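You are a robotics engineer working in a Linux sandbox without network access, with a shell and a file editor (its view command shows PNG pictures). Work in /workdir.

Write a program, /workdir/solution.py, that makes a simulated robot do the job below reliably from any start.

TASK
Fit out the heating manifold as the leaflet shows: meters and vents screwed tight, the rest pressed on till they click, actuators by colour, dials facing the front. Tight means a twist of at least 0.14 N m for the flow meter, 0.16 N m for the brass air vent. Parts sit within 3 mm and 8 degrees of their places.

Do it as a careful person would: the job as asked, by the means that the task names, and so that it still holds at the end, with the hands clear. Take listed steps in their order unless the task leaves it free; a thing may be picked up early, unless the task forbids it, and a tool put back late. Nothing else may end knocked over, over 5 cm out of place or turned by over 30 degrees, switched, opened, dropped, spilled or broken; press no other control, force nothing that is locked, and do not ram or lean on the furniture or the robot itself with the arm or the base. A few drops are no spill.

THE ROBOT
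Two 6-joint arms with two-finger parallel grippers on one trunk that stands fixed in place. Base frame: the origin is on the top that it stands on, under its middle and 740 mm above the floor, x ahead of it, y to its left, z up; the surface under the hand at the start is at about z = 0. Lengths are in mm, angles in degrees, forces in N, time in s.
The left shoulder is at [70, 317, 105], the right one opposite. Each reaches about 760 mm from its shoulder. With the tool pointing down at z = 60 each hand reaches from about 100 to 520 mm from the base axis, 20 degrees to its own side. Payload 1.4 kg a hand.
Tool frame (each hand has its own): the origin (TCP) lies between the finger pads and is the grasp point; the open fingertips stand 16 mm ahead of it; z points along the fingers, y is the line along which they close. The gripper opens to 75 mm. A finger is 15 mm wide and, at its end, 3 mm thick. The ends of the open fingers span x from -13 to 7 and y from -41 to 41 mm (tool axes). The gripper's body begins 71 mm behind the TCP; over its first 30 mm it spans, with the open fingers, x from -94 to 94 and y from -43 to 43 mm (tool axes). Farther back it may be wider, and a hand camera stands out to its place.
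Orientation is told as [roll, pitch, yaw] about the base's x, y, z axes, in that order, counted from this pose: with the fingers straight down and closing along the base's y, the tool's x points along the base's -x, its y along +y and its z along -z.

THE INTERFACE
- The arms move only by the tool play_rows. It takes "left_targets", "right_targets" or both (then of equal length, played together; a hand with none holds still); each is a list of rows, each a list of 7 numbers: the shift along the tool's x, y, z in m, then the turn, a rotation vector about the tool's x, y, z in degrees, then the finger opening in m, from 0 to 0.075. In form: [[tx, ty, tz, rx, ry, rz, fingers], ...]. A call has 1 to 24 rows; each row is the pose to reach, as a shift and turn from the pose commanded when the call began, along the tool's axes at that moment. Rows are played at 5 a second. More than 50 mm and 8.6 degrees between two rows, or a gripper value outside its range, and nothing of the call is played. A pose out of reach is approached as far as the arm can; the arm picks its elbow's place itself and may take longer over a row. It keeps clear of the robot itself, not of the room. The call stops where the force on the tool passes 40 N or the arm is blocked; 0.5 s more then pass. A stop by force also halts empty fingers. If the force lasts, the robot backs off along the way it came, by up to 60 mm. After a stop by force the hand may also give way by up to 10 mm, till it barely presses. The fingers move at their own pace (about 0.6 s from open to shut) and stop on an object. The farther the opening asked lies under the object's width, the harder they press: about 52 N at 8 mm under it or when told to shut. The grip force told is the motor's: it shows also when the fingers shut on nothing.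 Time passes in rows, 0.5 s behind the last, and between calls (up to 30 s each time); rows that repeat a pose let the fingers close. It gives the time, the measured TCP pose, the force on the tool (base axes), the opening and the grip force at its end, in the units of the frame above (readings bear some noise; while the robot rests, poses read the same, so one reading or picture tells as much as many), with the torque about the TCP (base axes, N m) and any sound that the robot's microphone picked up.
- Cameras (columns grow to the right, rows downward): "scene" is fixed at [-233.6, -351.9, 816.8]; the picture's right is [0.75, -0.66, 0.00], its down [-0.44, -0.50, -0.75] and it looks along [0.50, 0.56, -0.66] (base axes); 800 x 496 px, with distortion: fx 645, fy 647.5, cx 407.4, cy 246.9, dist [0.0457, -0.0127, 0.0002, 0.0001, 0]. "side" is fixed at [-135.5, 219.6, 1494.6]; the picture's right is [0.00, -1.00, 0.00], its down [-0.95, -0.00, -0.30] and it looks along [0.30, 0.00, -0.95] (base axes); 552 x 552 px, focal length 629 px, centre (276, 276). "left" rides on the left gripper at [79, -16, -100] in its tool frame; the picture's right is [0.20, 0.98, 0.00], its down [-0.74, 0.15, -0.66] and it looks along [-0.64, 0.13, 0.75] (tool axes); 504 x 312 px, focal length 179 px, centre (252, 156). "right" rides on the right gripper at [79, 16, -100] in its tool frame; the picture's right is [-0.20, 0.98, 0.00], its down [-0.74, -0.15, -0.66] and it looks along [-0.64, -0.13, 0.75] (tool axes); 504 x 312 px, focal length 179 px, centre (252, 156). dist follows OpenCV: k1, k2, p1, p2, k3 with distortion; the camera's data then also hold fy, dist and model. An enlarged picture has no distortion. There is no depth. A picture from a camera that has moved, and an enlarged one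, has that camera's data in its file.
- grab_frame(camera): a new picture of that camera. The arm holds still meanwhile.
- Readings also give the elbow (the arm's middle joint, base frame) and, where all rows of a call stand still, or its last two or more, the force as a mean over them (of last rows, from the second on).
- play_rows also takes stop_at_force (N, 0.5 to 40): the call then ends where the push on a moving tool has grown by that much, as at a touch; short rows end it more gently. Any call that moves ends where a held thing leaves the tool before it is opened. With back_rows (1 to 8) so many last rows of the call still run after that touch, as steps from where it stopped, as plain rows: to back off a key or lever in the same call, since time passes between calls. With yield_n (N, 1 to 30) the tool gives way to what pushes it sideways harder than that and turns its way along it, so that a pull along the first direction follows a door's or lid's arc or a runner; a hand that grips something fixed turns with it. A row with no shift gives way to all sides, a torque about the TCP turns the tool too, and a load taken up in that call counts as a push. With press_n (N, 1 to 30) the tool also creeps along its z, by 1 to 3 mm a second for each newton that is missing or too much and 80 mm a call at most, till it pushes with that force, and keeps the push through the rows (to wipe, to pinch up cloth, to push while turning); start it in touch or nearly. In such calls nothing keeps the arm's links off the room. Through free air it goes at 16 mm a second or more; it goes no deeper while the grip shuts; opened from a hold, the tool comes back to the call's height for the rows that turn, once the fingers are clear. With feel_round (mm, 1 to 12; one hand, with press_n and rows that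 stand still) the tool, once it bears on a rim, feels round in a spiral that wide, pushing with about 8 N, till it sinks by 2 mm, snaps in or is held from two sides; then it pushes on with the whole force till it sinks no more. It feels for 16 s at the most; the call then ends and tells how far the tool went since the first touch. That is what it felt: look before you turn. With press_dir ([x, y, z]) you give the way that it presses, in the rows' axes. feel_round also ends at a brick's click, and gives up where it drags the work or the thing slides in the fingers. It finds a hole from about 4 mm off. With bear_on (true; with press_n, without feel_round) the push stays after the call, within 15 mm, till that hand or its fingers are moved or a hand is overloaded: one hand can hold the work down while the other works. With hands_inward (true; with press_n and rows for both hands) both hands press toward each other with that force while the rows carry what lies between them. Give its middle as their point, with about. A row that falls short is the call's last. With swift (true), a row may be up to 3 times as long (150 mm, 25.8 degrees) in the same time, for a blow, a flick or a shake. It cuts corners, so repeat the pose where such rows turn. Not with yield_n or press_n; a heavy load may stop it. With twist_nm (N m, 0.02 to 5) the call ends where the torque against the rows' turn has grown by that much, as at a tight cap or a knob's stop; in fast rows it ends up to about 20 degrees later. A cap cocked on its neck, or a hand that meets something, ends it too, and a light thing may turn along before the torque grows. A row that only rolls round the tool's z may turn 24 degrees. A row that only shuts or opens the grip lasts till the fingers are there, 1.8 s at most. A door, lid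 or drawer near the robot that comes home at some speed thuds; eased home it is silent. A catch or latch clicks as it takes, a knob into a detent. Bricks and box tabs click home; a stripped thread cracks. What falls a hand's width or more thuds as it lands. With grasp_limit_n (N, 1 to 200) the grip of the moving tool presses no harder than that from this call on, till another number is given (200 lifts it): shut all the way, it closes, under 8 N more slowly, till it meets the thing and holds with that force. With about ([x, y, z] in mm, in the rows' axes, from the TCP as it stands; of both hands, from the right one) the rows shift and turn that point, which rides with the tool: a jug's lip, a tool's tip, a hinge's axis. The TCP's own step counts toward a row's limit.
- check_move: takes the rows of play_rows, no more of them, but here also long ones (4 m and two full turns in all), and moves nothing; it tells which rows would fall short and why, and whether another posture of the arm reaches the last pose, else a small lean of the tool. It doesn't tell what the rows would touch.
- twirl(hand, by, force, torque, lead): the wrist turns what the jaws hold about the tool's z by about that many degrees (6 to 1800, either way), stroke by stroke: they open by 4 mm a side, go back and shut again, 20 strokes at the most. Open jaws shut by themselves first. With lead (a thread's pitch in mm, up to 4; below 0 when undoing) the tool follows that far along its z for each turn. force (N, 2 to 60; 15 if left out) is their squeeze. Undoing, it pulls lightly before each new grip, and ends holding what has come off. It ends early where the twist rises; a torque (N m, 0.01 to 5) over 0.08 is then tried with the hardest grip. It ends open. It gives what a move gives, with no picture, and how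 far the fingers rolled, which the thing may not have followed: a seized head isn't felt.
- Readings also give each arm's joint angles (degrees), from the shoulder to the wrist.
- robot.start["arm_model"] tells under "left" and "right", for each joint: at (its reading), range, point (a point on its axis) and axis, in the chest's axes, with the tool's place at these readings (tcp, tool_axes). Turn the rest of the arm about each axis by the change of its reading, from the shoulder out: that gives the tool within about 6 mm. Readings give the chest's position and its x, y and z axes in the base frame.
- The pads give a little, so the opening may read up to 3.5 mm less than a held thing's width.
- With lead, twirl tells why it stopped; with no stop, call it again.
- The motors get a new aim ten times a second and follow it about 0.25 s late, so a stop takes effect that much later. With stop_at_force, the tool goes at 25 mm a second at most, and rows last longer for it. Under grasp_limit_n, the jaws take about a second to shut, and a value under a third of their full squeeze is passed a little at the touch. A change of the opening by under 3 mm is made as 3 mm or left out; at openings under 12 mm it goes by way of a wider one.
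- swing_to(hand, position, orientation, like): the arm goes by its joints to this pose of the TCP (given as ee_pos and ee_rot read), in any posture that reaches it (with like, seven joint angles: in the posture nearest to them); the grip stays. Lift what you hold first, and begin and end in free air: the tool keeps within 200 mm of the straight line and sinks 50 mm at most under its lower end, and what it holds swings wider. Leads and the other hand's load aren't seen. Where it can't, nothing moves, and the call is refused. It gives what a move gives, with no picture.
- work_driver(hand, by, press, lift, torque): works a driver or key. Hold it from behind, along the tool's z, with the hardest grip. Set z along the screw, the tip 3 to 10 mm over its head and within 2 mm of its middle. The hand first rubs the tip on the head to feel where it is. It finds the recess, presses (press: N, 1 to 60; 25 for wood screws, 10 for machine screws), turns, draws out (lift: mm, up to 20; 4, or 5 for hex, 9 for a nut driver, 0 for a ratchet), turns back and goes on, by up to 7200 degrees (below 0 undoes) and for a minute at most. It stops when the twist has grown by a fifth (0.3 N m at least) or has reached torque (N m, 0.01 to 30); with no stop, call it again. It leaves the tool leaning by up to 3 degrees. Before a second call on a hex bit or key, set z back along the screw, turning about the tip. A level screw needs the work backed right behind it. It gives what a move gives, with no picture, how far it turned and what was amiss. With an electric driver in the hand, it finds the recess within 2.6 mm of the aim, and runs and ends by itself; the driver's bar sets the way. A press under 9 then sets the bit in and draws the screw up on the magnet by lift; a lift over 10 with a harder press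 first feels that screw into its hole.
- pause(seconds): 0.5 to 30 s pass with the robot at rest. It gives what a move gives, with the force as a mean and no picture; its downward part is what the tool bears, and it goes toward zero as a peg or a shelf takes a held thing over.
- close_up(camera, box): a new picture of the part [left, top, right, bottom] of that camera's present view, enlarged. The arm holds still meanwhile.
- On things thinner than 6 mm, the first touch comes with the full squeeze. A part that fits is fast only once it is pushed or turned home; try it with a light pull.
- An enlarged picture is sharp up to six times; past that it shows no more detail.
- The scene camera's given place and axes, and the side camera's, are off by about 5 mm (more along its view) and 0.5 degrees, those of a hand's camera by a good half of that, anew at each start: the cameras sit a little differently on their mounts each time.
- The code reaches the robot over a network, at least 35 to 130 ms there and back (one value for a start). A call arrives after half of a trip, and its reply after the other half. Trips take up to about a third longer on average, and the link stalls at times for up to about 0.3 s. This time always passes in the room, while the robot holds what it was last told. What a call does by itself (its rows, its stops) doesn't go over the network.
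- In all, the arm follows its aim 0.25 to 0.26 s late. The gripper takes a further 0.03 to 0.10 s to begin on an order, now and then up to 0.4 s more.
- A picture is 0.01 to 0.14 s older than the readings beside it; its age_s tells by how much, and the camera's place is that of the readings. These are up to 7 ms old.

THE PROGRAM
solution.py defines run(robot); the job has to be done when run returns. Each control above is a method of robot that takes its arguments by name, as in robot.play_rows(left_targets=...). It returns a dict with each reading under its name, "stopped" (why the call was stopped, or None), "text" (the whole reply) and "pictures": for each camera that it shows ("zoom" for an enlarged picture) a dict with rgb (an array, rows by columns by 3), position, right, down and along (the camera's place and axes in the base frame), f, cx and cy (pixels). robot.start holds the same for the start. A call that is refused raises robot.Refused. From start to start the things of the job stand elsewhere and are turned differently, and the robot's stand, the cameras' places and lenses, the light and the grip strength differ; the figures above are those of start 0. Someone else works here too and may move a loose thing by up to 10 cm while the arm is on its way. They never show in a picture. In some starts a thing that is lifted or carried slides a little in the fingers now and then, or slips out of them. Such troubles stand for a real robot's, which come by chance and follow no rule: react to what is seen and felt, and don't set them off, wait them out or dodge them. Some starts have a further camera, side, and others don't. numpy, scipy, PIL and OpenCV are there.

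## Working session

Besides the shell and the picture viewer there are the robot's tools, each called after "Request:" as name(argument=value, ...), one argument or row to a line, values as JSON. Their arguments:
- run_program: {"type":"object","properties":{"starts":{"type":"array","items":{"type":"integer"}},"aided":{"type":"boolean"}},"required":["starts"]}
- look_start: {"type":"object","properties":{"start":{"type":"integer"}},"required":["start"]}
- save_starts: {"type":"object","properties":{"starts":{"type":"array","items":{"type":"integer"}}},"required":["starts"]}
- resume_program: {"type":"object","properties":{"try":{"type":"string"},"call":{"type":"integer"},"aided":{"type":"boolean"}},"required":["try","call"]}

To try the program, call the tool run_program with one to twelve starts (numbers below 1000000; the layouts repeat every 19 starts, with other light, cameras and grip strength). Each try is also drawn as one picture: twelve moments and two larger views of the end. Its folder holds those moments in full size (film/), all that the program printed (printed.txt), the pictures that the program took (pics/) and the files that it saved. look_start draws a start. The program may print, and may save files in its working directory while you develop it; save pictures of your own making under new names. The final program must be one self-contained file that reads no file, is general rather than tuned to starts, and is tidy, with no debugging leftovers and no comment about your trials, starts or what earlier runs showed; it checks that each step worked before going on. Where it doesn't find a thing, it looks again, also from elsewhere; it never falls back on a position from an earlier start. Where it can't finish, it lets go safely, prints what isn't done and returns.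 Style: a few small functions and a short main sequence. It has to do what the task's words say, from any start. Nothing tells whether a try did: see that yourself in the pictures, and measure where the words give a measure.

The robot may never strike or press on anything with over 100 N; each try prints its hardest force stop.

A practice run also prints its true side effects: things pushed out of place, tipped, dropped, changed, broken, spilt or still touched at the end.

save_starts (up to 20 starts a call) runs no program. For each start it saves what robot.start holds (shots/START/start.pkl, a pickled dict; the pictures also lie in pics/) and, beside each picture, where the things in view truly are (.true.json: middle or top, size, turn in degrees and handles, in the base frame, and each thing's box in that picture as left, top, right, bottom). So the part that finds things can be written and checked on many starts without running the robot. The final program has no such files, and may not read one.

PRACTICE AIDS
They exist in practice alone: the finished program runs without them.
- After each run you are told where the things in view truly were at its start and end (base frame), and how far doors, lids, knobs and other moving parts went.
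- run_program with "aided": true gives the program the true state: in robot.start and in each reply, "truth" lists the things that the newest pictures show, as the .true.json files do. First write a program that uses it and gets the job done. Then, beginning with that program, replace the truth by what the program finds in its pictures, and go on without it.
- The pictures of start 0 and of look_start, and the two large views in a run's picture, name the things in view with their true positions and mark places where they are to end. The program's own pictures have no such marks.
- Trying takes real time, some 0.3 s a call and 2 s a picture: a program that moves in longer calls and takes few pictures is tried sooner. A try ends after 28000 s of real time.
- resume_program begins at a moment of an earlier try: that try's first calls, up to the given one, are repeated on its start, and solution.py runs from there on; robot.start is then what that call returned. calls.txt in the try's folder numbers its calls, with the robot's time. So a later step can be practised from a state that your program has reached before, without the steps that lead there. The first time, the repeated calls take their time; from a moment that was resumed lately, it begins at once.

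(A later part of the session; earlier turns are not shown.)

```bash
cd /workdir && sed -n '/== meter/,$p' runs/037_start0/log.txt | cut -c1-170; echo; sed -n '/== meter/,$p' runs/037_start3/log.txt | grep -v -e back -e 'stroke.*False' | cut -c1-170
```

```text
 115 == meter
 115  pick meter [ 299.7 -124.    52.6] 10.49 left 5
 119   inspect meter 0.74 0.30 [-2.  -1.   1.6] [ 0.  -0.   0.1]
 121    miss [-2. -2. -9.]
 123    miss [-0.2  0.1  0.7]
 124    at [-0.1 -0.9  1.8  0.6  0.1 -0.3]
 125   grip 17.60 for 19 52.30
 128   held 0.55 [ 0.8  0.1 -1.7 -0.5  0.   0.3] coarse 0.00 0.00 0.00
 128  deliver 10.96 [281.3 321.6  86. ]
 132    miss [2.2 1.3 0.2]
 134   seat 0.90 [-1.1  1.7  0.2]
 136   held 0.77 [ 0.6 -0.3 -1.1 -0.1 -0.2  0.1] coarse 0.00 0.00 4.00
 138    miss [-0.3 -0.1  0.8]
 139   lowered [ 0.7 -1.1  6.2] tilt 0.85 [-0.5, -3.1, 8.5]
 140   turned [ 1.3 -1.4  5.7] [-0.08, -0.03, 0.04]
 141   pulled -0.09 [5.9, 0.7, -7.7]
 148   seat 0.94 [-1.3  0.2  0.4]
 150    miss [ 0.7  0.6 -3. ]
 152    miss [0.6 0.6 0.8]
 153    at [ 0.3 -0.6 -0.6  0.2 -0.3 -0. ]
 154   grip 17.60 for 19 52.40
 154   arc 75 -75
 156    back [ 1.6  0.5  4.3 -0.1  0.3  0.2]
 158    stroke 0 False 17.70 [0.06, -0.19, 0.04] [-2.3, -2.0, 0.2]
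 160    back [1.7 0.4 4.7 0.2 0.2 0.5]
 162    stroke 150 False 17.70 [0.06, -0.19, 0.07] [-1.5, -1.1, -0.1]
 164    back [2.4 1.5 3.6 0.1 0.2 0.1]
 166    stroke 300 False 17.60 [0.01, -0.06, 0.05] [-0.8, 0.1, 0.0]
 168    back [1.9 0.1 4.  0.  0.2 0.4]
 170    stroke 450 False 17.80 [-0.03, -0.14, 0.03] [-2.0, 0.4, 0.1]
 172    back [ 2.3 -0.1  4.6 -0.1  0.3  0.2]
 174    stroke 600 False 17.60 [0.02, 0.0, 0.06] [-0.5, 0.3, -0.3]
 176    back [2.5 0.5 4.3 0.1 0.4 0.5]
 178    stroke 750 False 17.70 [-0.03, -0.03, 0.07] [-2.4, -1.4, -0.5]
 180    back [ 2.1  0.4  4.9 -0.3  0.2  0.4]
 182    stroke 900 False 17.80 [0.11, -0.38, 0.04] [-2.9, -1.1, 0.3]
 184    back [2.  0.  3.8 0.1 0.1 0.4]
 186    stroke 1050 False 17.60 [0.01, -0.27, 0.04] [-2.6, -0.9, -0.3]
 188    back [ 3.2 -0.2  4.2  0.1  0.3  0.5]
 190   ! play_rows stopped in row 20 (left hand): the torque grew by the amount asked; the commanded pose is now the measured one
 191    stroke 1200 True 17.70 [0.02, -0.03, -0.01] [0.2, -0.1, 0.8]
 195   seat 0.92 [ 0.1  0.3 -0.1]
 196   check meter 0.95 [ -0.3   0.5  -1.5   0.5   0.5 -25.2]
 196 == meter
 196  pick meter [286.4 -59.4  52.6] 11.60 left 3
 200   inspect meter 0.89 0.20 [-0.8  0.8  1.4] [0.1 0.1 2. ]
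 202    miss [ 1.2 -0.5 -6.3]
 204    miss [ 0.4  0.2 -2. ]
 205    at [-1.1 -0.2 -0.6  0.2 -0.5  0.3]
 206   grip 17.60 for 19 52.50
 209   held 0.85 [ 0.9  0.   0.2  0.1  1.  -0. ] coarse 0.00 2.00 4.00
 209  deliver 12.17 [281.7 271.6  86. ]
 212    miss [ 0.8 -0.9 -2.1]
 214   seat 0.91 [-1.1  0.6  0.2]
 216   held 0.79 [ 0.2 -0.1 -0.3 -0.   0.1  0.1] coarse 0.00 0.00 4.00
 218    miss [0.9 0.3 2.3]
 220    miss [0.3 0.9 0.5]
 222    miss [-0.9  0.7  0.2]
 224    miss [0.1 0.4 0.1]
 225   lowered [ 1.  -0.1  6.2] tilt 1.11 [1.8, -0.4, 9.1]
 226   turned [ 1.7 -1.1  5.7] [-0.2, 0.27, 0.07]
 227   pulled -0.29 [6.0, -1.2, -7.7]
 228   arc 135 0
 230    back [ 0.4  0.8  0.7  0.6 -0.2  0.1]
 232    stroke 0 False 17.70 [-0.06, -0.06, 0.09] [-1.0, 0.4, -0.5]
 234    back [ 1.   0.4 -0.2  1.  -0.1  0.2]
 236    stroke 135 False 17.70 [-0.19, 0.14, 0.06] [-1.1, 0.2, -0.9]
 238    back [ 0.1  1.8  0.6  0.8 -0.3  0.1]
 240    stroke 270 False 17.70 [-0.19, -0.07, 0.05] [-1.2, -0.8, 0.5]
 242    back [-0.2  0.7  0.5  0.8 -0.3  0.1]
 244    stroke 405 False 17.70 [-0.09, 0.45, 0.02] [0.3, -0.1, -0.6]
 246    back [0.2 0.8 0.2 0.7 0.  0.1]
 248    stroke 540 False 17.70 [-0.14, 0.3, 0.01] [0.3, 0.7, -0.9]
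 250    back [ 0.3  1.1  1.2  0.7 -0.3 -0.1]
 252    stroke 675 False 17.70 [-0.15, 0.24, 0.09] [0.2, -0.5, 0.1]
 254    back [-0.1  1.4  0.2  0.8 -0.4  0.1]
 256    stroke 810 False 17.70 [-0.16, 0.14, 0.03] [1.1, 0.3, 1.1]
 258    back [ 0.9  1.2  1.   1.  -0.2  0.2]
 260    stroke 945 False 17.70 [-0.04, 0.4, 0.07] [0.8, -1.0, 0.3]
 262    back [ 0.1  1.1  0.4  0.8 -0.2  0.1]
 264    stroke 1080 False 17.70 [-0.16, 0.09, 0.05] [-1.1, 0.6, -0.6]
 266    back [-0.2  1.2 -0.   0.7 -0.3 -0. ]
 268    stroke 1215 False 17.70 [-0.16, -0.11, 0.2] [-1.8, -0.2, -0.6]
 270    back [-0.4  1.2  0.7  1.  -0.4  0.1]
 272   ! play_rows stopped in row 3 (left hand): the torque grew by the amount asked; the commanded pose is now the measured one
 273    stroke 1350 True 17.70 [0.04, -0.02, 0.04] [-0.3, 0.3, 0.1]
 277   seat 0.90 [-0.4 -0.1  0.4]
 278   check meter 0.86 [ -0.2  -0.6  -1.4  -0.2   0.9 112.3]

 115 == meter
 115  pick meter [ 272.8 -440.5   53.2] 12.00 right 3
 119   inspect meter 0.92 0.62 [-0.6 -1.2 -0.2] [0.  0.1 2.2]
 121    miss [ 0.4  1.7 -4.1]
 123    miss [0.5 0.8 1.2]
 124    at [ 0.7 -0.7  0.2 -0.2 -0.1 -0.4]
 125   grip 17.70 for 19 56.80
 128   held 0.80 [-3.  -0.6  0.8 -0.7  2.5  0.2] coarse -4.00 2.00 8.00
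 128  deliver 12.52 [291.7 -94.   86. ]
 131    miss [1.4 1.4 0.4]
 133   seat 0.81 [1.8 0.9 0. ]
 135   held 0.88 [ 1.   0.  -0.8  0.2 -2.3 -0.1] coarse 0.00 0.00 0.00
 137    miss [ 0.1 -0.1 -1.4]
 139    miss [ 0.1 -0.9 -1. ]
 141    miss [ 0.3 -0.7  0.9]
 143    miss [ 0.5 -0.4 -0.3]
 145    miss [ 0.2 -0.2  0.2]
 146   lowered [ 0.9 -0.9  6.1] tilt 0.68 [2.6, 0.6, 8.7]
 147   turned [ 0.8 -0.4  5.2] [-0.59, 0.07, 0.05]
 148   pulled 1.16 [-2.8, 0.3, -8.1]
 149   arc 120 -15
 189   ! play_rows stopped in row 18 (right hand): the torque grew by the amount asked; the commanded pose is now the measured one
 190    stroke 1215 True 17.70 [0.22, -0.16, 0.0] [-0.9, -1.1, -0.1]
 194   seat 0.90 [-2.1 -0.1  0.2]
 195   check meter 0.90 [ -0.2   0.5  -1.1   0.5   0.6 -54.9]
 195 == meter
 195  pick meter [ 335.8 -451.4   53.2] 11.62 right 3
 199   inspect meter 0.89 0.60 [-0.3 -1.3 -0.2] [-0.   0.1  2.5]
 201    miss [ 1.2  1.2 -4.2]
 203    miss [-0.9  0.4 -0.1]
 204    at [-1.1 -1.3 -0.5 -0.1  0.2 -0.1]
 205   grip 17.50 for 19 57.40
 208   held 0.70 [-0.3 -0.2 -1.4 -0.9  2.6  0.3] coarse 0.00 -2.00 4.00
 208  deliver 12.05 [ 291.9 -144.    86. ]
 211    miss [ 0.8  0.  -0.6]
 213   seat 0.91 [0.6 0.3 0.3]
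 215   held 0.76 [ 0.4 -0.5  1.2 -0.1 -2.7  0. ] coarse 0.00 0.00 0.00
 217    miss [-0.1  0.1 -0.2]
 218   lowered [-0.  -0.   6.6] tilt 1.01 [1.7, -0.4, 7.6]
 219   turned [2.1 1.3 5.6] [-0.61, 0.84, 0.09]
 220   pulled 1.74 [6.5, 4.3, -3.3]
 221   arc 135 0
 265   ! play_rows stopped in row 3 (right hand): the torque grew by the amount asked; the commanded pose is now the measured one
 266    stroke 1350 True 17.90 [0.2, 0.14, -0.02] [0.9, -0.6, 0.1]
 270   seat 0.89 [ 0.6 -1.1  0.5]
 271   check meter 0.84 [-0.5 -0.7 -2.9 -0.5  0.7 37.7]
```

```bash
cd /workdir; ls; wc -l src/*.py dev/*.py; cat solution.py; cat dev/cfg.py; cat dev/x3.py
```

```text
dev
old
pics
runs
shots
solution.py
src
start0
tmp
    70 src/a_geo.py
   199 src/b_shape.py
   194 src/c_sight.py
   235 src/d_arm.py
   160 src/e_bench.py
   247 src/f_find.py
   148 src/g_plan.py
   392 src/h_work.py
     1 dev/cfg.py
    41 dev/dbg.py
    59 dev/fitmodel.py
    35 dev/gen_poses.py
    45 dev/kin.py
    40 dev/mfit.py
    13 dev/mont.py
    59 dev/mot.py
   132 dev/shape.py
    13 dev/show.py
    22 dev/sv.py
     8 dev/x1.py
    26 dev/x2.py
    26 dev/x3.py
   132 dev/xp.py
  2297 total
import sys;sys.path[:0]=['/workdir/dev']
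from x3 import run
steps=[0,1]
"""whole job, or part of it; dev/cfg.py tells what"""
import sys,pickle,time,glob,os,traceback
sys.path[:0]=['/workdir/src','/workdir/dev']
from h_work import *
import h_work,dbg
from dbg import Spy
def run(robot):
    cfg={};exec(open('/workdir/dev/cfg.py').read(),cfg)
    t0=time.process_time();todo=cfg.get('steps',range(18))
    if robot.start['time']>0:
        f=next(f for f in cfg['states'] if abs(pickle.load(open(f,'rb')).time-robot.start['time'])<0.051)
        b=pickle.load(open(f,'rb'));b.robot=Spy(robot,int(os.path.basename(f)[:4]))
        for a in b.arms: a.robot=b.robot
        todo=[k for k in todo if k>=b.step]
    else:
        b=Bench(Spy(robot));b.step=0;survey(b);keep('survey',b,True);todo=cfg.get('only',todo)
    S=seats(b);out=[]
    for k in todo:
        b.step=k;c=STATE['calls']
        ok=install(b,*S[k]);out.append(f"{k}{'' if ok else ' FAILED'}")
        if not ok and cfg.get('halt',True): break
    b.step+=1;keep('end',b)
    if not any(a.held for a in b.arms):
        for a in b.arms: b.park(a)
    L=open('log.txt').read().split('\n')
    print(' '.join(out),'cpu',round(time.process_time()-t0),[l.replace('!! SETBACK ','').strip()[:60] for l in L if 'SETBACK' in l])
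```

```bash
cd /workdir; cat src/a_geo.py src/b_shape.py
```

```text
"""Fits out the heating manifold: flow meters, collars, vents, actuators, handles and dials.

Lengths are in mm and angles in degrees. A pose is a 4 x 4 matrix in the base frame. Every part has
its origin at its foot and its z along the way it is put on.
"""
from contextlib import suppress
from functools import cache, partial
from itertools import permutations, product

import cv2
import numpy as np
from numpy.linalg import inv, norm
from scipy.optimize import least_squares
from scipy.spatial import ConvexHull
from scipy.spatial.transform import Rotation
from dbg import log, snap, keep, STATE  # DBG

# ---------------------------------------------------------------- geometry

UP = np.array([0, 0, 1.0])


def pose(turn=np.eye(3), at=(0, 0, 0)):
    T = np.zeros(np.broadcast_shapes(np.shape(turn)[:-2], np.shape(at)[:-1]) + (4, 4))
    T[..., :3, :3], T[..., :3, 3], T[..., 3, 3] = turn, at, 1
    return T


def shift(x=0.0, y=0.0, z=0.0):
    return pose(at=np.stack(np.broadcast_arrays(x, y, z), -1))


def rotation(axis, angle):
    T, i, j = np.tile(np.eye(4), np.shape(angle) + (1, 1)), (axis + 1) % 3, (axis + 2) % 3
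    c, s = np.cos(np.radians(angle)), np.sin(np.radians(angle))
    T[..., i, i], T[..., i, j], T[..., j, i], T[..., j, j] = c, -s, s, c
    return T


rx, ry, rz = (partial(rotation, axis) for axis in range(3))


def from_twist(twist):
    return pose(Rotation.from_rotvec(twist[3:], degrees=True).as_matrix(), twist[:3])


def to_twist(T):
    return np.r_[T[:3, 3], Rotation.from_matrix(T[:3, :3]).as_rotvec(degrees=True)]


def apply(T, points):
    turned = np.asarray(points, float) @ np.swapaxes(T[..., :3, :3], -1, -2)
    return turned + (T[..., None, :3, 3] if np.ndim(points) > 1 else T[..., :3, 3])


def unit(v):
    return v / np.maximum(norm(v, axis=-1, keepdims=True), 1e-9)


def heading(v):
    return np.degrees(np.arctan2(v[1], v[0]))


def angle_between(a, b):
    return np.degrees(np.arccos(np.clip(unit(a) @ unit(b), -1, 1)))


def grid(*axes):
    """Every combination of some values, as one array for each axis."""
    return np.array(list(product(*axes)), float).T
from a_geo import *
# ---------------------------------------------------------------- shapes

PAINTS = dict(
    brass=(148, 122, 52), steel=(135, 135, 135), mirror=(145, 145, 145), white=(165, 158, 152), glass=(185, 170, 180),
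    shade=(85, 80, 75), dark=(60, 57, 55), black=(20, 18, 15), red=(115, 44, 38), hollow=(50, 23, 18), blue=(48, 64, 104),
    green=(62, 120, 75), yellow=(184, 150, 50), purple=(105, 74, 142), orange=(188, 102, 53), finger=(55, 55, 55),
    table=(135, 115, 88), wood=(112, 84, 55))
ZONES = ("green", "yellow", "purple", "orange")


class Body:
    """Some points, with the box and the ball round them."""

    def __init__(self, points):
        self.points = np.asarray(points, float)
        self.middle, self.half = (self.points.min(0) + self.points.max(0)) / 2, np.ptp(self.points, axis=0) / 2
        self.radius = norm(self.points - self.middle, axis=1).max()


class Solid(Body):
    """The convex hull of some points, in one paint."""

    def __init__(self, paint, points):
        super().__init__(points)
        self.paint, hull = paint, ConvexHull(self.points)
        self.planes = hull.equations[np.unique(hull.equations.round(4), axis=0, return_index=True)[1]]
        face, side = np.nonzero(hull.neighbors > np.arange(len(hull.neighbors))[:, None])
        faces = hull.equations[face], hull.equations[hull.neighbors[face, side]]
        bent = (faces[0][:, :3] * faces[1][:, :3]).sum(1) < 0.99999
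        self.edge_faces = [f[bent] for f in faces]
        self.edge_ends = [hull.simplices[face, (side + k) % 3][bent] for k in (1, 2)]


class Thing(Body):
    """Some solids at a pose."""

    def __init__(self, solids, T=None):
        super().__init__(np.vstack([s.points for s in solids]))
        self.solids, self.T = solids, T

    def centre(self):
        return apply(self.T, self.middle)

    def corners(self):
        return apply(self.T, self.points)


def clearance(things, balls, most=15.0):
    """How far each set of balls (x, y, z, radius) keeps from the things, up to `most`."""
    centres, radii = balls[..., :3].astype(np.float32), balls[..., 3].astype(np.float32)
    low, high = (centres - radii[..., None]).min(1) - most, (centres + radii[..., None]).max(1) + most
    gaps = np.full(len(balls), float(most))
    for thing in things:
        corners, back = thing.corners(), inv(thing.T).astype(np.float32)
        near = np.nonzero(((high > corners.min(0)) & (low < corners.max(0))).all(1))[0]
        local = centres[near] @ back[:3, :3].T + back[:3, 3]
        owner, k = np.nonzero(within(thing, local, radii[near] + most))
        owner, local, radius = near[owner], local[owner, k], radii[near[owner], k]
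        for solid in thing.solids if len(k) else ():
            k = within(solid, local, radius + most)
            np.minimum.at(gaps, owner[k], (local[k] @ solid.planes[:, :3].T + solid.planes[:, 3]).max(1) - radius[k])
    return gaps


def within(body, points, margin):
    """Which points lie near the box round a solid or a thing."""
    return np.logical_and.reduce([abs(points[..., k] - body.middle[k]) < margin + body.half[k] for k in range(3)])


def balls_at(T, balls):
    points = apply(T, balls[:, :3])
    return np.concatenate([points, np.broadcast_to(balls[:, 3:], points[..., :1].shape)], -1)


def filling(solids):
    """Balls that fill some solids."""
    balls = []
    for solid in solids:
        radius = solid.half.min()
        if radius > 2:
            points = solid.points[::4 if len(solid.points) > 30 else 1]
            balls.append(np.insert(solid.middle + (points - solid.middle) * (1 - radius / solid.half), 3, radius, axis=1))
    return np.unique(np.vstack(balls).round(1), axis=0)


def block(x, y, z, T=np.eye(4)):
    return Thing([Solid("table", box(x, y, z))], T)


def box(x, y, z):
    return np.array(list(product(x, y, z)), float)


def lathe(profile, at=np.eye(4), sides=32):
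    """The points of a profile of (radius, height) turned about z."""
    a = np.arange(sides) * 2 * np.pi / sides
    return apply(at, np.vstack([np.c_[r * np.cos(a), r * np.sin(a), np.full(sides, z)] for r, z in profile]))


def disc(radius, z, at=np.eye(4)):
    return lathe([(radius, z - 0.02), (radius, z + 0.02)], at)


BARS = (shift(), shift(89.7, 0, 40.2))
PORTS = (75, 25, -25, -75)
VENT_Y, DIAL_Y, VALVE_Y = -141, 136.8, 196.7


def bar_solids(rear):
    bar, along = BARS[rear], BARS[rear] @ shift(z=64.3) @ rx(-90) @ rz(30)
    solids = [Solid("steel", apply(bar, np.r_[box((-19.1, 19.1), (-157, 157), (48, 80.2)),
                                              box((-16, 16), (-157, 157), (45, 83.2))]))]
    holes = [(VENT_Y, 11.7, 93.6, 7.6), (DIAL_Y, 7.4, 108.8, 3.4)]
    for y in PORTS:
        if rear:
            solids += [Solid("brass", lathe([(14.5, 88), (14.5, 100), (13.5, 101)], bar @ shift(y=y))),
                       Solid("brass", lathe([(18, 83), (18, 88.6)], bar @ shift(y=y), 6))]
        else:
            holes.append((y, 12.5, 93.5, 9.5))
    for y, radius, top, bore in holes:
        solids += [Solid("brass", lathe([(radius, 83), (radius, top - 0.6), (radius - 0.6, top)], bar @ shift(y=y))),
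                   Solid("black", disc(bore, top, bar @ shift(y=y)))]
    for radius, start, end, sides in ((20.1, 159.7, 172.4, 6), (20.1, 221.3, 232.4, 6), (20.3, -172.5, -161, 6),
                                      (17.6, 183, 210.6, 32), (14.3, 172, 222, 32)):
        solids.append(Solid("brass", lathe([(radius, start), (radius, end)], along, sides)))
    for y in (-108, 108):
        solids += [Solid("steel", apply(bar, box((-16, 16), (y - 8, y + 8), (-bar[2, 3], 46)))),
                   Solid("steel", apply(bar, box((-45, 45), (y - 13, y + 13), (-bar[2, 3], 6 - bar[2, 3]))))]
    solids.append(Solid("steel", apply(bar, box((-10, 10), (-85, 85), (19, 46)))))
    return solids + [Solid("brass", lathe([(7.6, 64), (7.6, 90.7)], bar @ shift(y=VALVE_Y))),
                     Solid("brass", box((-3.2, 3.2), (-3.2, 3.2), (90, 100.7)) + apply(bar, (0, VALVE_Y, 0))),
                     Solid("blue" if rear else "red", apply(bar, box((-19.15, -19), (109, 153), (57, 73.3))))]


def label_solids(colours):
    return [Solid(colour, apply(BARS[1], box((-19.15, -19), (y - 20.2, y + 20.2), (54.2, 76.1))))
            for y, colour in zip(PORTS, colours)]


def part_solids(kind, colour=None):
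    if kind == "meter":
        shapes = [("brass", lathe([(9.3, 0), (9.3, 10)])), ("brass", lathe([(12.5, 10), (12.5, 11.5)])),
                  ("brass", lathe([(12, 11), (12, 20.8)])), ("dark", lathe([(11.1, 20.8), (11.1, 34.5)])),
                  ("glass", lathe([(9.7, 34.5), (9.7, 67.3), (7.7, 70)]))]
    elif kind == "vent":
        shapes = [("brass", lathe([(7.5, 0), (7.5, 9)])), ("brass", lathe([(10.7, 9), (10.7, 17)])),
                  ("brass", lathe([(11.3, 16.3), (15.3, 19.3), (15.3, 46)])),
                  ("brass", lathe([(17, 45.4), (17, 51), (15, 55.5)])),
                  ("dark", lathe([(4.1, 55.5), (4.1, 64), (3.1, 65)]))]
    elif kind == "collar":
        shapes = [("red", lathe([(15.9, 0), (16.5, 0.6), (16.5, 21.4), (15.9, 22)])),
                  ("hollow", disc(13.3, 0)), ("hollow", disc(13.3, 22))]
    elif kind == "actuator":
        shapes = [("white", lathe([(19.3, 0), (19.6, 10)])), ("white", lathe([(20, 9), (21, 10), (21, 33.7)])),
                  (colour, lathe([(21, 33.7), (21, 46.3), (17.7, 51.5)])),
                  ("white", lathe([(8.1, 51.5), (8.1, 52)])), ("shade", disc(15.3, 0))]
    elif kind == "handle":
        wing = np.array([(x, y, z) for x, z in ((9, 4), (9, 15.1), (26.4, 7.3), (30, 13), (28.5, 23), (20, 23))
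                         for y in (-3.4, 3.4)])
        shapes = [(colour, box((-9, 9), (-9, 9), (0, 16))), (colour, wing), (colour, wing * (-1, 1, 1))]
    else:
        back = shift(z=51) @ ry(90)
        shapes = [("mirror", points) for points in (
            lathe([(20, -7.3), (20, 4.5)], back), disc(20, 4.5, back), disc(18, 7, back),
            lathe([(2.9, 0), (3.9, 1.5), (3.9, 24.3)]), lathe([(7.2, 24.3), (7.2, 29)]), lathe([(3.5, 29), (3.5, 32)]))]
    return [Solid(*shape) for shape in shapes]


LEAFLET = [Solid("white", apply(ry(29), box((0, 1), (-210, 210), (0, 297)))),
           Solid("steel", [(x, y, z) for x, z in ((4, 0), (240, 0), (140, 245)) for y in (-195, 195)])]
RACK = [Solid("wood", box((-94, 94), (-100, 100), (0, 28)))]
RACK_HOLES = dict(meter=[(-64, 66), (-64, 0), (-64, -66), (0, 66)], vent=[(0, 0), (0, -66)])


def gripper_solids(opening):
    solids = [Solid("finger", box((-96, 4), (-48, 48), (-80, -50)))]
    for side in (-1, 1):
        blade = [(x, side * (opening / 2 + t), z) for x, z, thick in
                 ((7, 16, 3), (-8, 16, 3), (8, -48, 27), (-50, -30, 20), (-50, -48, 27)) for t in (0, thick)]
        solids += [Solid("finger", blade),
                   Solid("finger", box((-96, 8), (side * opening / 2, side * (opening / 2 + 27)), (-60, -36)))]
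    return solids


FINGER = ((14.5, -5, 3), (10, -9, 5), (5, -13, 7), (0, -17, 9), (-6, -23, 11), (-13, -32, 14), (-22, -46, 18),
          (-33, -72, 22), (-44, -92, 27), (-58, -92, 27))
HAND = np.array([(x, y, -76, 16) for x in (-84, -58, -32, -7) for y in (-36, -12, 12, 36)]
                + [(-44, 0, z, 33) for z in (-95, -120, -145, -170)] + [(x, 0, -100, 14) for x in (0, 18, 36, 54)], float)


def finger_balls(opening):
    """Balls that fill the fingers; FINGER lists height, rear edge and thickness."""
    balls = []
    for (z, rear, thick), side in product(FINGER, (-1, 1)):
        r = thick / 2
        for x in np.linspace(7 - r, min(rear + r, 7 - r), int((7 - rear) / (r + 1)) + 1):
            balls.append((x, side * (opening / 2 + r), z, r))
    return np.array(balls)
```

```bash
cd /workdir; cat src/d_arm.py
```

```text
from c_sight import *
# ---------------------------------------------------------------- the arms

DOWN = pose(np.diag([-1.0, 1, -1]))
LOWEST, HIGHEST = np.array([[-148, -88, 2, -88, 2, -118], [173, 118, 175, 88, 178, 118]])
STIFFNESS = np.array([80, 80, 80, 10, 10, 10]) * 1000.0
ERROR_SPREAD = np.array([15, 15, 15, 2, 2, 0.01] + [3] * 6 + [2, 2, 2, 0.3, 0.3, 0.3])
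PARKED = np.array([0, -30, 85, 80, 90, 0.0])
WRIST = np.array([(0, 0, 0, 48), (55, 0, -74, 38)], float)
FOREARM = np.array([(x, 0, 55, 42) for x in (0, 50, 100, 150, 200)], float)
STAND = [Thing([Solid("dark", lathe([(57, 0), (57, 57)], sides=12))], np.eye(4)),
         Thing([Solid("dark", np.r_[lathe([(47, 0)], sides=12), lathe([(47, 700)], shift(-235), 12)])], np.eye(4))] + [
    Thing([Solid("dark", box((-48, 48), (-116, 116), (0, 55))), Solid("dark", lathe([(50, 0), (50, 140)], sides=12))],
          shift(60, y)) for y in (-300, 300)]


class Setback(Exception):
    """A step did not work out and has to be tried anew."""


def links(side, q):
    """The frames of an arm's links and its tool, seen from its foot; side is 1 right and -1 left."""
    q = np.moveaxis(q, -1, 0)
    frames = [shift(z=105) @ rz(side * q[0])]
    for joint in (shift(20) @ ry(q[1]), shift(z=264) @ ry(q[2] - 90), shift(245, 0, 60) @ ry(q[3] - 90),
                  shift(z=-74) @ rx(side * (90 - q[4])), rz(-side * q[5]), shift(-44, 0, -166.3) @ DOWN):
        frames.append(frames[-1] @ joint)
    return frames


def solve_joints(side, T):
    """The joint angles that put the tool at T, seen from the arm's foot; NaN where it is too far."""
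    x, y, z = np.moveaxis(apply(T, (-44, 0, -166.3)), -1, 0)
    azimuth = np.arctan2(y, x)
    M = rz(-np.degrees(azimuth)) @ T @ DOWN
    pitch, roll, yaw = (np.arctan2(M[..., 0, 2], M[..., 2, 2]), np.arcsin(np.clip(M[..., 1, 2], -1, 1)),
                        np.arctan2(M[..., 1, 0], M[..., 1, 1]))
    out, up = np.hypot(x, y) - 20 + 74 * np.sin(pitch), z - 105 + 74 * np.cos(pitch)
    bend = (out ** 2 + up ** 2 - 264 ** 2 - 252.24 ** 2) / (2 * 264 * 252.24)
    bend = np.arccos(np.where(abs(bend) < 1, bend, np.nan))
    shoulder = np.arctan2(out, up) - np.arctan2(252.24 * np.sin(bend), 264 + 252.24 * np.cos(bend))
    elbow = bend + np.radians(13.76)
    wrist = (pitch - shoulder - elbow) % (2 * np.pi) - np.pi
    return np.degrees(np.stack([side * azimuth, shoulder, elbow, wrist, np.pi / 2 + side * roll, -side * yaw], -1))


def reserve(q):
    """How far a posture keeps from the joints' limits, the stretched elbow and the aligned wrist."""
    return np.nan_to_num(np.minimum(q - LOWEST - (0, 0, 22, 0, 8, 0), HIGHEST - q - (0, 0, 0, 0, 8, 0)).min(-1), nan=-99)


def between(A, B, mm=30, degrees=7):
    """Evenly spaced poses after A up to B."""
    twist = to_twist(inv(A) @ B)
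    count = int(np.ceil(max(norm(twist[:3]) / mm, norm(twist[3:]) / degrees, 1)))
    return np.array([A @ from_twist(twist * k / count) for k in range(1, count + 1)])


class Arm:
    """One arm, whose poses are true ones.

    `error` holds how its foot, joints and camera differ from the readings, `local` what a close look
    has added to that, and `lead` how far its joints have to be aimed past their goal.
    """

    def __init__(self, robot, name):
        self.robot, self.name, self.side = robot, name, 1 if name == "right" else -1
        self.foot = shift(60, -300 * self.side)
        self.error, self.local, self.lead = np.zeros(18), np.eye(4), np.zeros(6)
        self.opening, self.held, self.hold, self.way_out, self.sounds = 75.0, None, None, None, ""
        self.take(robot.start)
        self.aim = self.q.copy()
        self.lens = robot.start["pictures"][name]
        self.mount = inv(self.as_read(self.q)) @ camera_pose(self.lens)

    def take(self, reply):
        turn = Rotation.from_euler("xyz", reply[self.name + "_ee_rot"], degrees=True).as_matrix()
        self.q = solve_joints(self.side, inv(self.foot) @ pose(turn, reply[self.name + "_ee_pos"]) @ DOWN)
        self.reply, self.width = reply, reply[self.name + "_width"]
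        if self.held:
            self.held.T = self.tool() @ self.hold

    def call(self, control, **arguments):
        try:
            reply = getattr(self.robot, control)(**arguments)
        except self.robot.Refused as refusal:
            raise Setback(refusal)
        self.sounds += "".join(line for line in reply["text"].splitlines() if "heard" in line)
        return reply

    def as_read(self, q):
        return self.foot @ links(self.side, q)[-1]

    def base(self):
        return self.local @ self.foot @ from_twist(self.error[:6])

    def tool(self, q=None):
        return self.base() @ links(self.side, (self.q if q is None else q) + self.error[6:12])[-1]

    def camera(self, q=None):
        return self.tool(q) @ self.mount @ from_twist(self.error[12:])

    def joints(self, T):
        """The joint readings at a true tool pose."""
        return solve_joints(self.side, inv(self.base()) @ T) - self.error[6:12]

    def reaching(self, T, pivot=(0, 0, 0)):
        """Like joints, but the tool leans outward a little about a point of it where the wrist would pass its limit."""
        q, lean = self.joints(T), 0
        axes = pose(at=apply(T, pivot)) @ rz(self.side * np.nan_to_num(q[..., 0]))
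        upright = inv(axes) @ T
        for _ in range(3):
            lean = np.clip(lean + 0.8 * (np.nan_to_num(q[..., 3]) - HIGHEST[3] + 4), 0, 10)
            q = self.joints(axes @ ry(-lean) @ upright)
        return q

    def hand(self, opening):
        return np.r_[finger_balls(opening), HAND, [(*self.mount[:3, 3], 19)]]

    def balls(self, q, opening, load=np.zeros((0, 4))):
        """Balls that fill the forearm, the wrist, the hand and its load in some postures."""
        frames = [self.base() @ F for F in links(self.side, q + self.error[6:12])]
        return np.concatenate([balls_at(frames[2], FOREARM), balls_at(frames[3], WRIST),
                               balls_at(frames[6], np.r_[self.hand(opening), load])], -2)

    def self_gaps(self, q, opening):
        """How far the hand keeps from the stand and the upper arm, by the readings, in some postures."""
        frames = [self.foot @ F for F in links(self.side, q)]
        hand = self.hand(opening)
        x, y, z = np.moveaxis(apply(inv(frames[1]) @ frames[6], hand[:, :3]), -1, 0)
        from_arm = np.sqrt(x ** 2 + y ** 2 + (z - np.clip(z, 0, 264)) ** 2) - hand[:, 3] - 43
        return np.minimum(from_arm.min(1), clearance(STAND, balls_at(frames[6], hand), 25))

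    def hull(self):
        """The room that the arm takes."""
        balls = np.r_[self.balls(self.q, 75), [(*apply(self.foot, (0, 0, 105)), 50)]]
        corners = balls[:, None, :3] + balls[:, None, 3:] * box((-1, 1), (-1, 1), (-1, 1))
        return Thing([Solid("dark", corners.reshape(-1, 3))], np.eye(4))

    def gripper(self):
        return Thing(gripper_solids(self.width), self.tool())

    def spaced(self, postures, mm=40, degrees=7.5):
        """These postures, the first one left out, with others between them where they lie far apart."""
        steps = []
        for a, b in zip(postures, postures[1:]):
            poses = self.as_read(np.linspace(a, b, 9))
            moves = np.array([to_twist(T) for T in inv(poses[:-1]) @ poses[1:]])
            count = 8 * max(norm(moves[:, :3], axis=1).max() / mm, norm(moves[:, 3:], axis=1).max() / degrees)
            steps += list(np.linspace(a, b, int(count) + 2)[1:])
        return np.array(steps)

    def play(self, postures, opening=None, **options):
        """Goes through postures with the joints moving evenly; tells whether a stop that was asked for came."""
        if not np.isfinite(postures).all():
            raise Setback("a pose is out of reach")
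        self.opening = self.opening if opening is None else opening
        steps = self.spaced([self.aim, *np.clip(postures, LOWEST + 0.5, HIGHEST - 0.5)])
        for batch in np.split(steps, range(24, len(steps), 24)):
            twists = [to_twist(T) for T in inv(self.as_read(self.aim)) @ self.as_read(batch)]
            rows = [[*twist[:3] / 1000, *twist[3:], self.opening / 1000] for twist in twists]
            self.take(self.call("play_rows", **{self.name + "_targets": rows}, **options))
            self.aim, reply = batch[-1], self.reply
            if reply["stopped"] or "out of reach" in reply["text"]:
                self.rest()
                if "torque grew" in str(reply["stopped"]):
                    return True
                raise Setback(reply["stopped"] or "a pose is out of reach")
        return False

    def rest(self):
        """Makes the commanded pose the one that the arm stands at."""
        self.take(self.call("swing_to", hand=self.name, position=self.reply[self.name + "_ee_pos"],
                            orientation=self.reply[self.name + "_ee_rot"]))
        self.aim, self.lead = self.q.copy(), np.zeros(6)

    def point(self):
        """The point in the tool's frame that matters most: the held part's foot, or the fingers' ends."""
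        return self.hold[:3, 3] if self.held else np.array([0, 0, 10.0])

    def follow(self, poses, **options):
        return self.play(self.reaching(poses, self.point()) + self.lead, **options)

    def line(self, T, mm=15, **options):
        """Moves the tool straight to T."""
        return self.follow(between(self.tool(self.aim - self.lead), T, mm), **options)

    def settle(self, T, start, within):
        """Learns the lead with which the tool arrives at T when it comes from start."""
        for gain in (1, 0.7, 0.7, 0.5, 0.5):
            self.follow(np.r_[between(self.tool(self.aim - self.lead), start, 6), [start]])
            self.line(T, 3)
            miss = apply(T, self.point()) - apply(self.tool(), self.point())
            log("   miss", miss)  # DBG
            if norm(miss * (1, 1, 0.4)) < within:
                return
            if norm(miss) > 20:
                raise Setback("the hand is held up")
            self.lead = self.lead + gain * (self.reaching(T, self.point()) - self.q)

    def push(self, force):
        """Aims the joints so that the tool pushes down with a force; the lead takes up the strain."""
        heights = apply(self.tool(self.q + np.r_[np.eye(6), -np.eye(6)] / 2), self.point())[:, 2]
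        self.lead = np.degrees(np.degrees(heights[6:] - heights[:6]) * force / STIFFNESS)
        self.play(np.linspace(self.aim, self.q + self.lead, 4)[1:])

    def grip(self, opening, force=200):
        self.play([self.aim], opening, grasp_limit_n=force)

    def withdraw(self):
        """Takes the hand out of a tight place the way that it came."""
        way_out, self.way_out = self.way_out, None
        if way_out is not None:
            self.line(way_out, 6)

    def view(self, picture):
        view = View(picture, self.camera())
        view.gripper = [self.gripper()]
        return view

    def look(self):
        return self.view(self.call("grab_frame", camera=self.name)["pictures"][self.name])

    def zoom(self, points, margin=10):
        """An enlarged view of those of the points that are in sight."""
        whole = self.view(self.lens)
        pixels = whole.project(points)
        pixels = pixels[whole.shows(pixels)]
        if not len(pixels):
            return self.look()
        low, high = pixels.min(0) - margin, pixels.max(0) + margin
        size = whole.size * np.clip(((high - low) / whole.size).max(), 1 / 6, 1)
        corner = np.clip((low + high - size) / 2, 0, whole.size - size)
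        box = [int(v) for v in (*corner, *(corner + size))]
        return self.view(self.call("close_up", camera=self.name, box=box)["pictures"]["zoom"])
```

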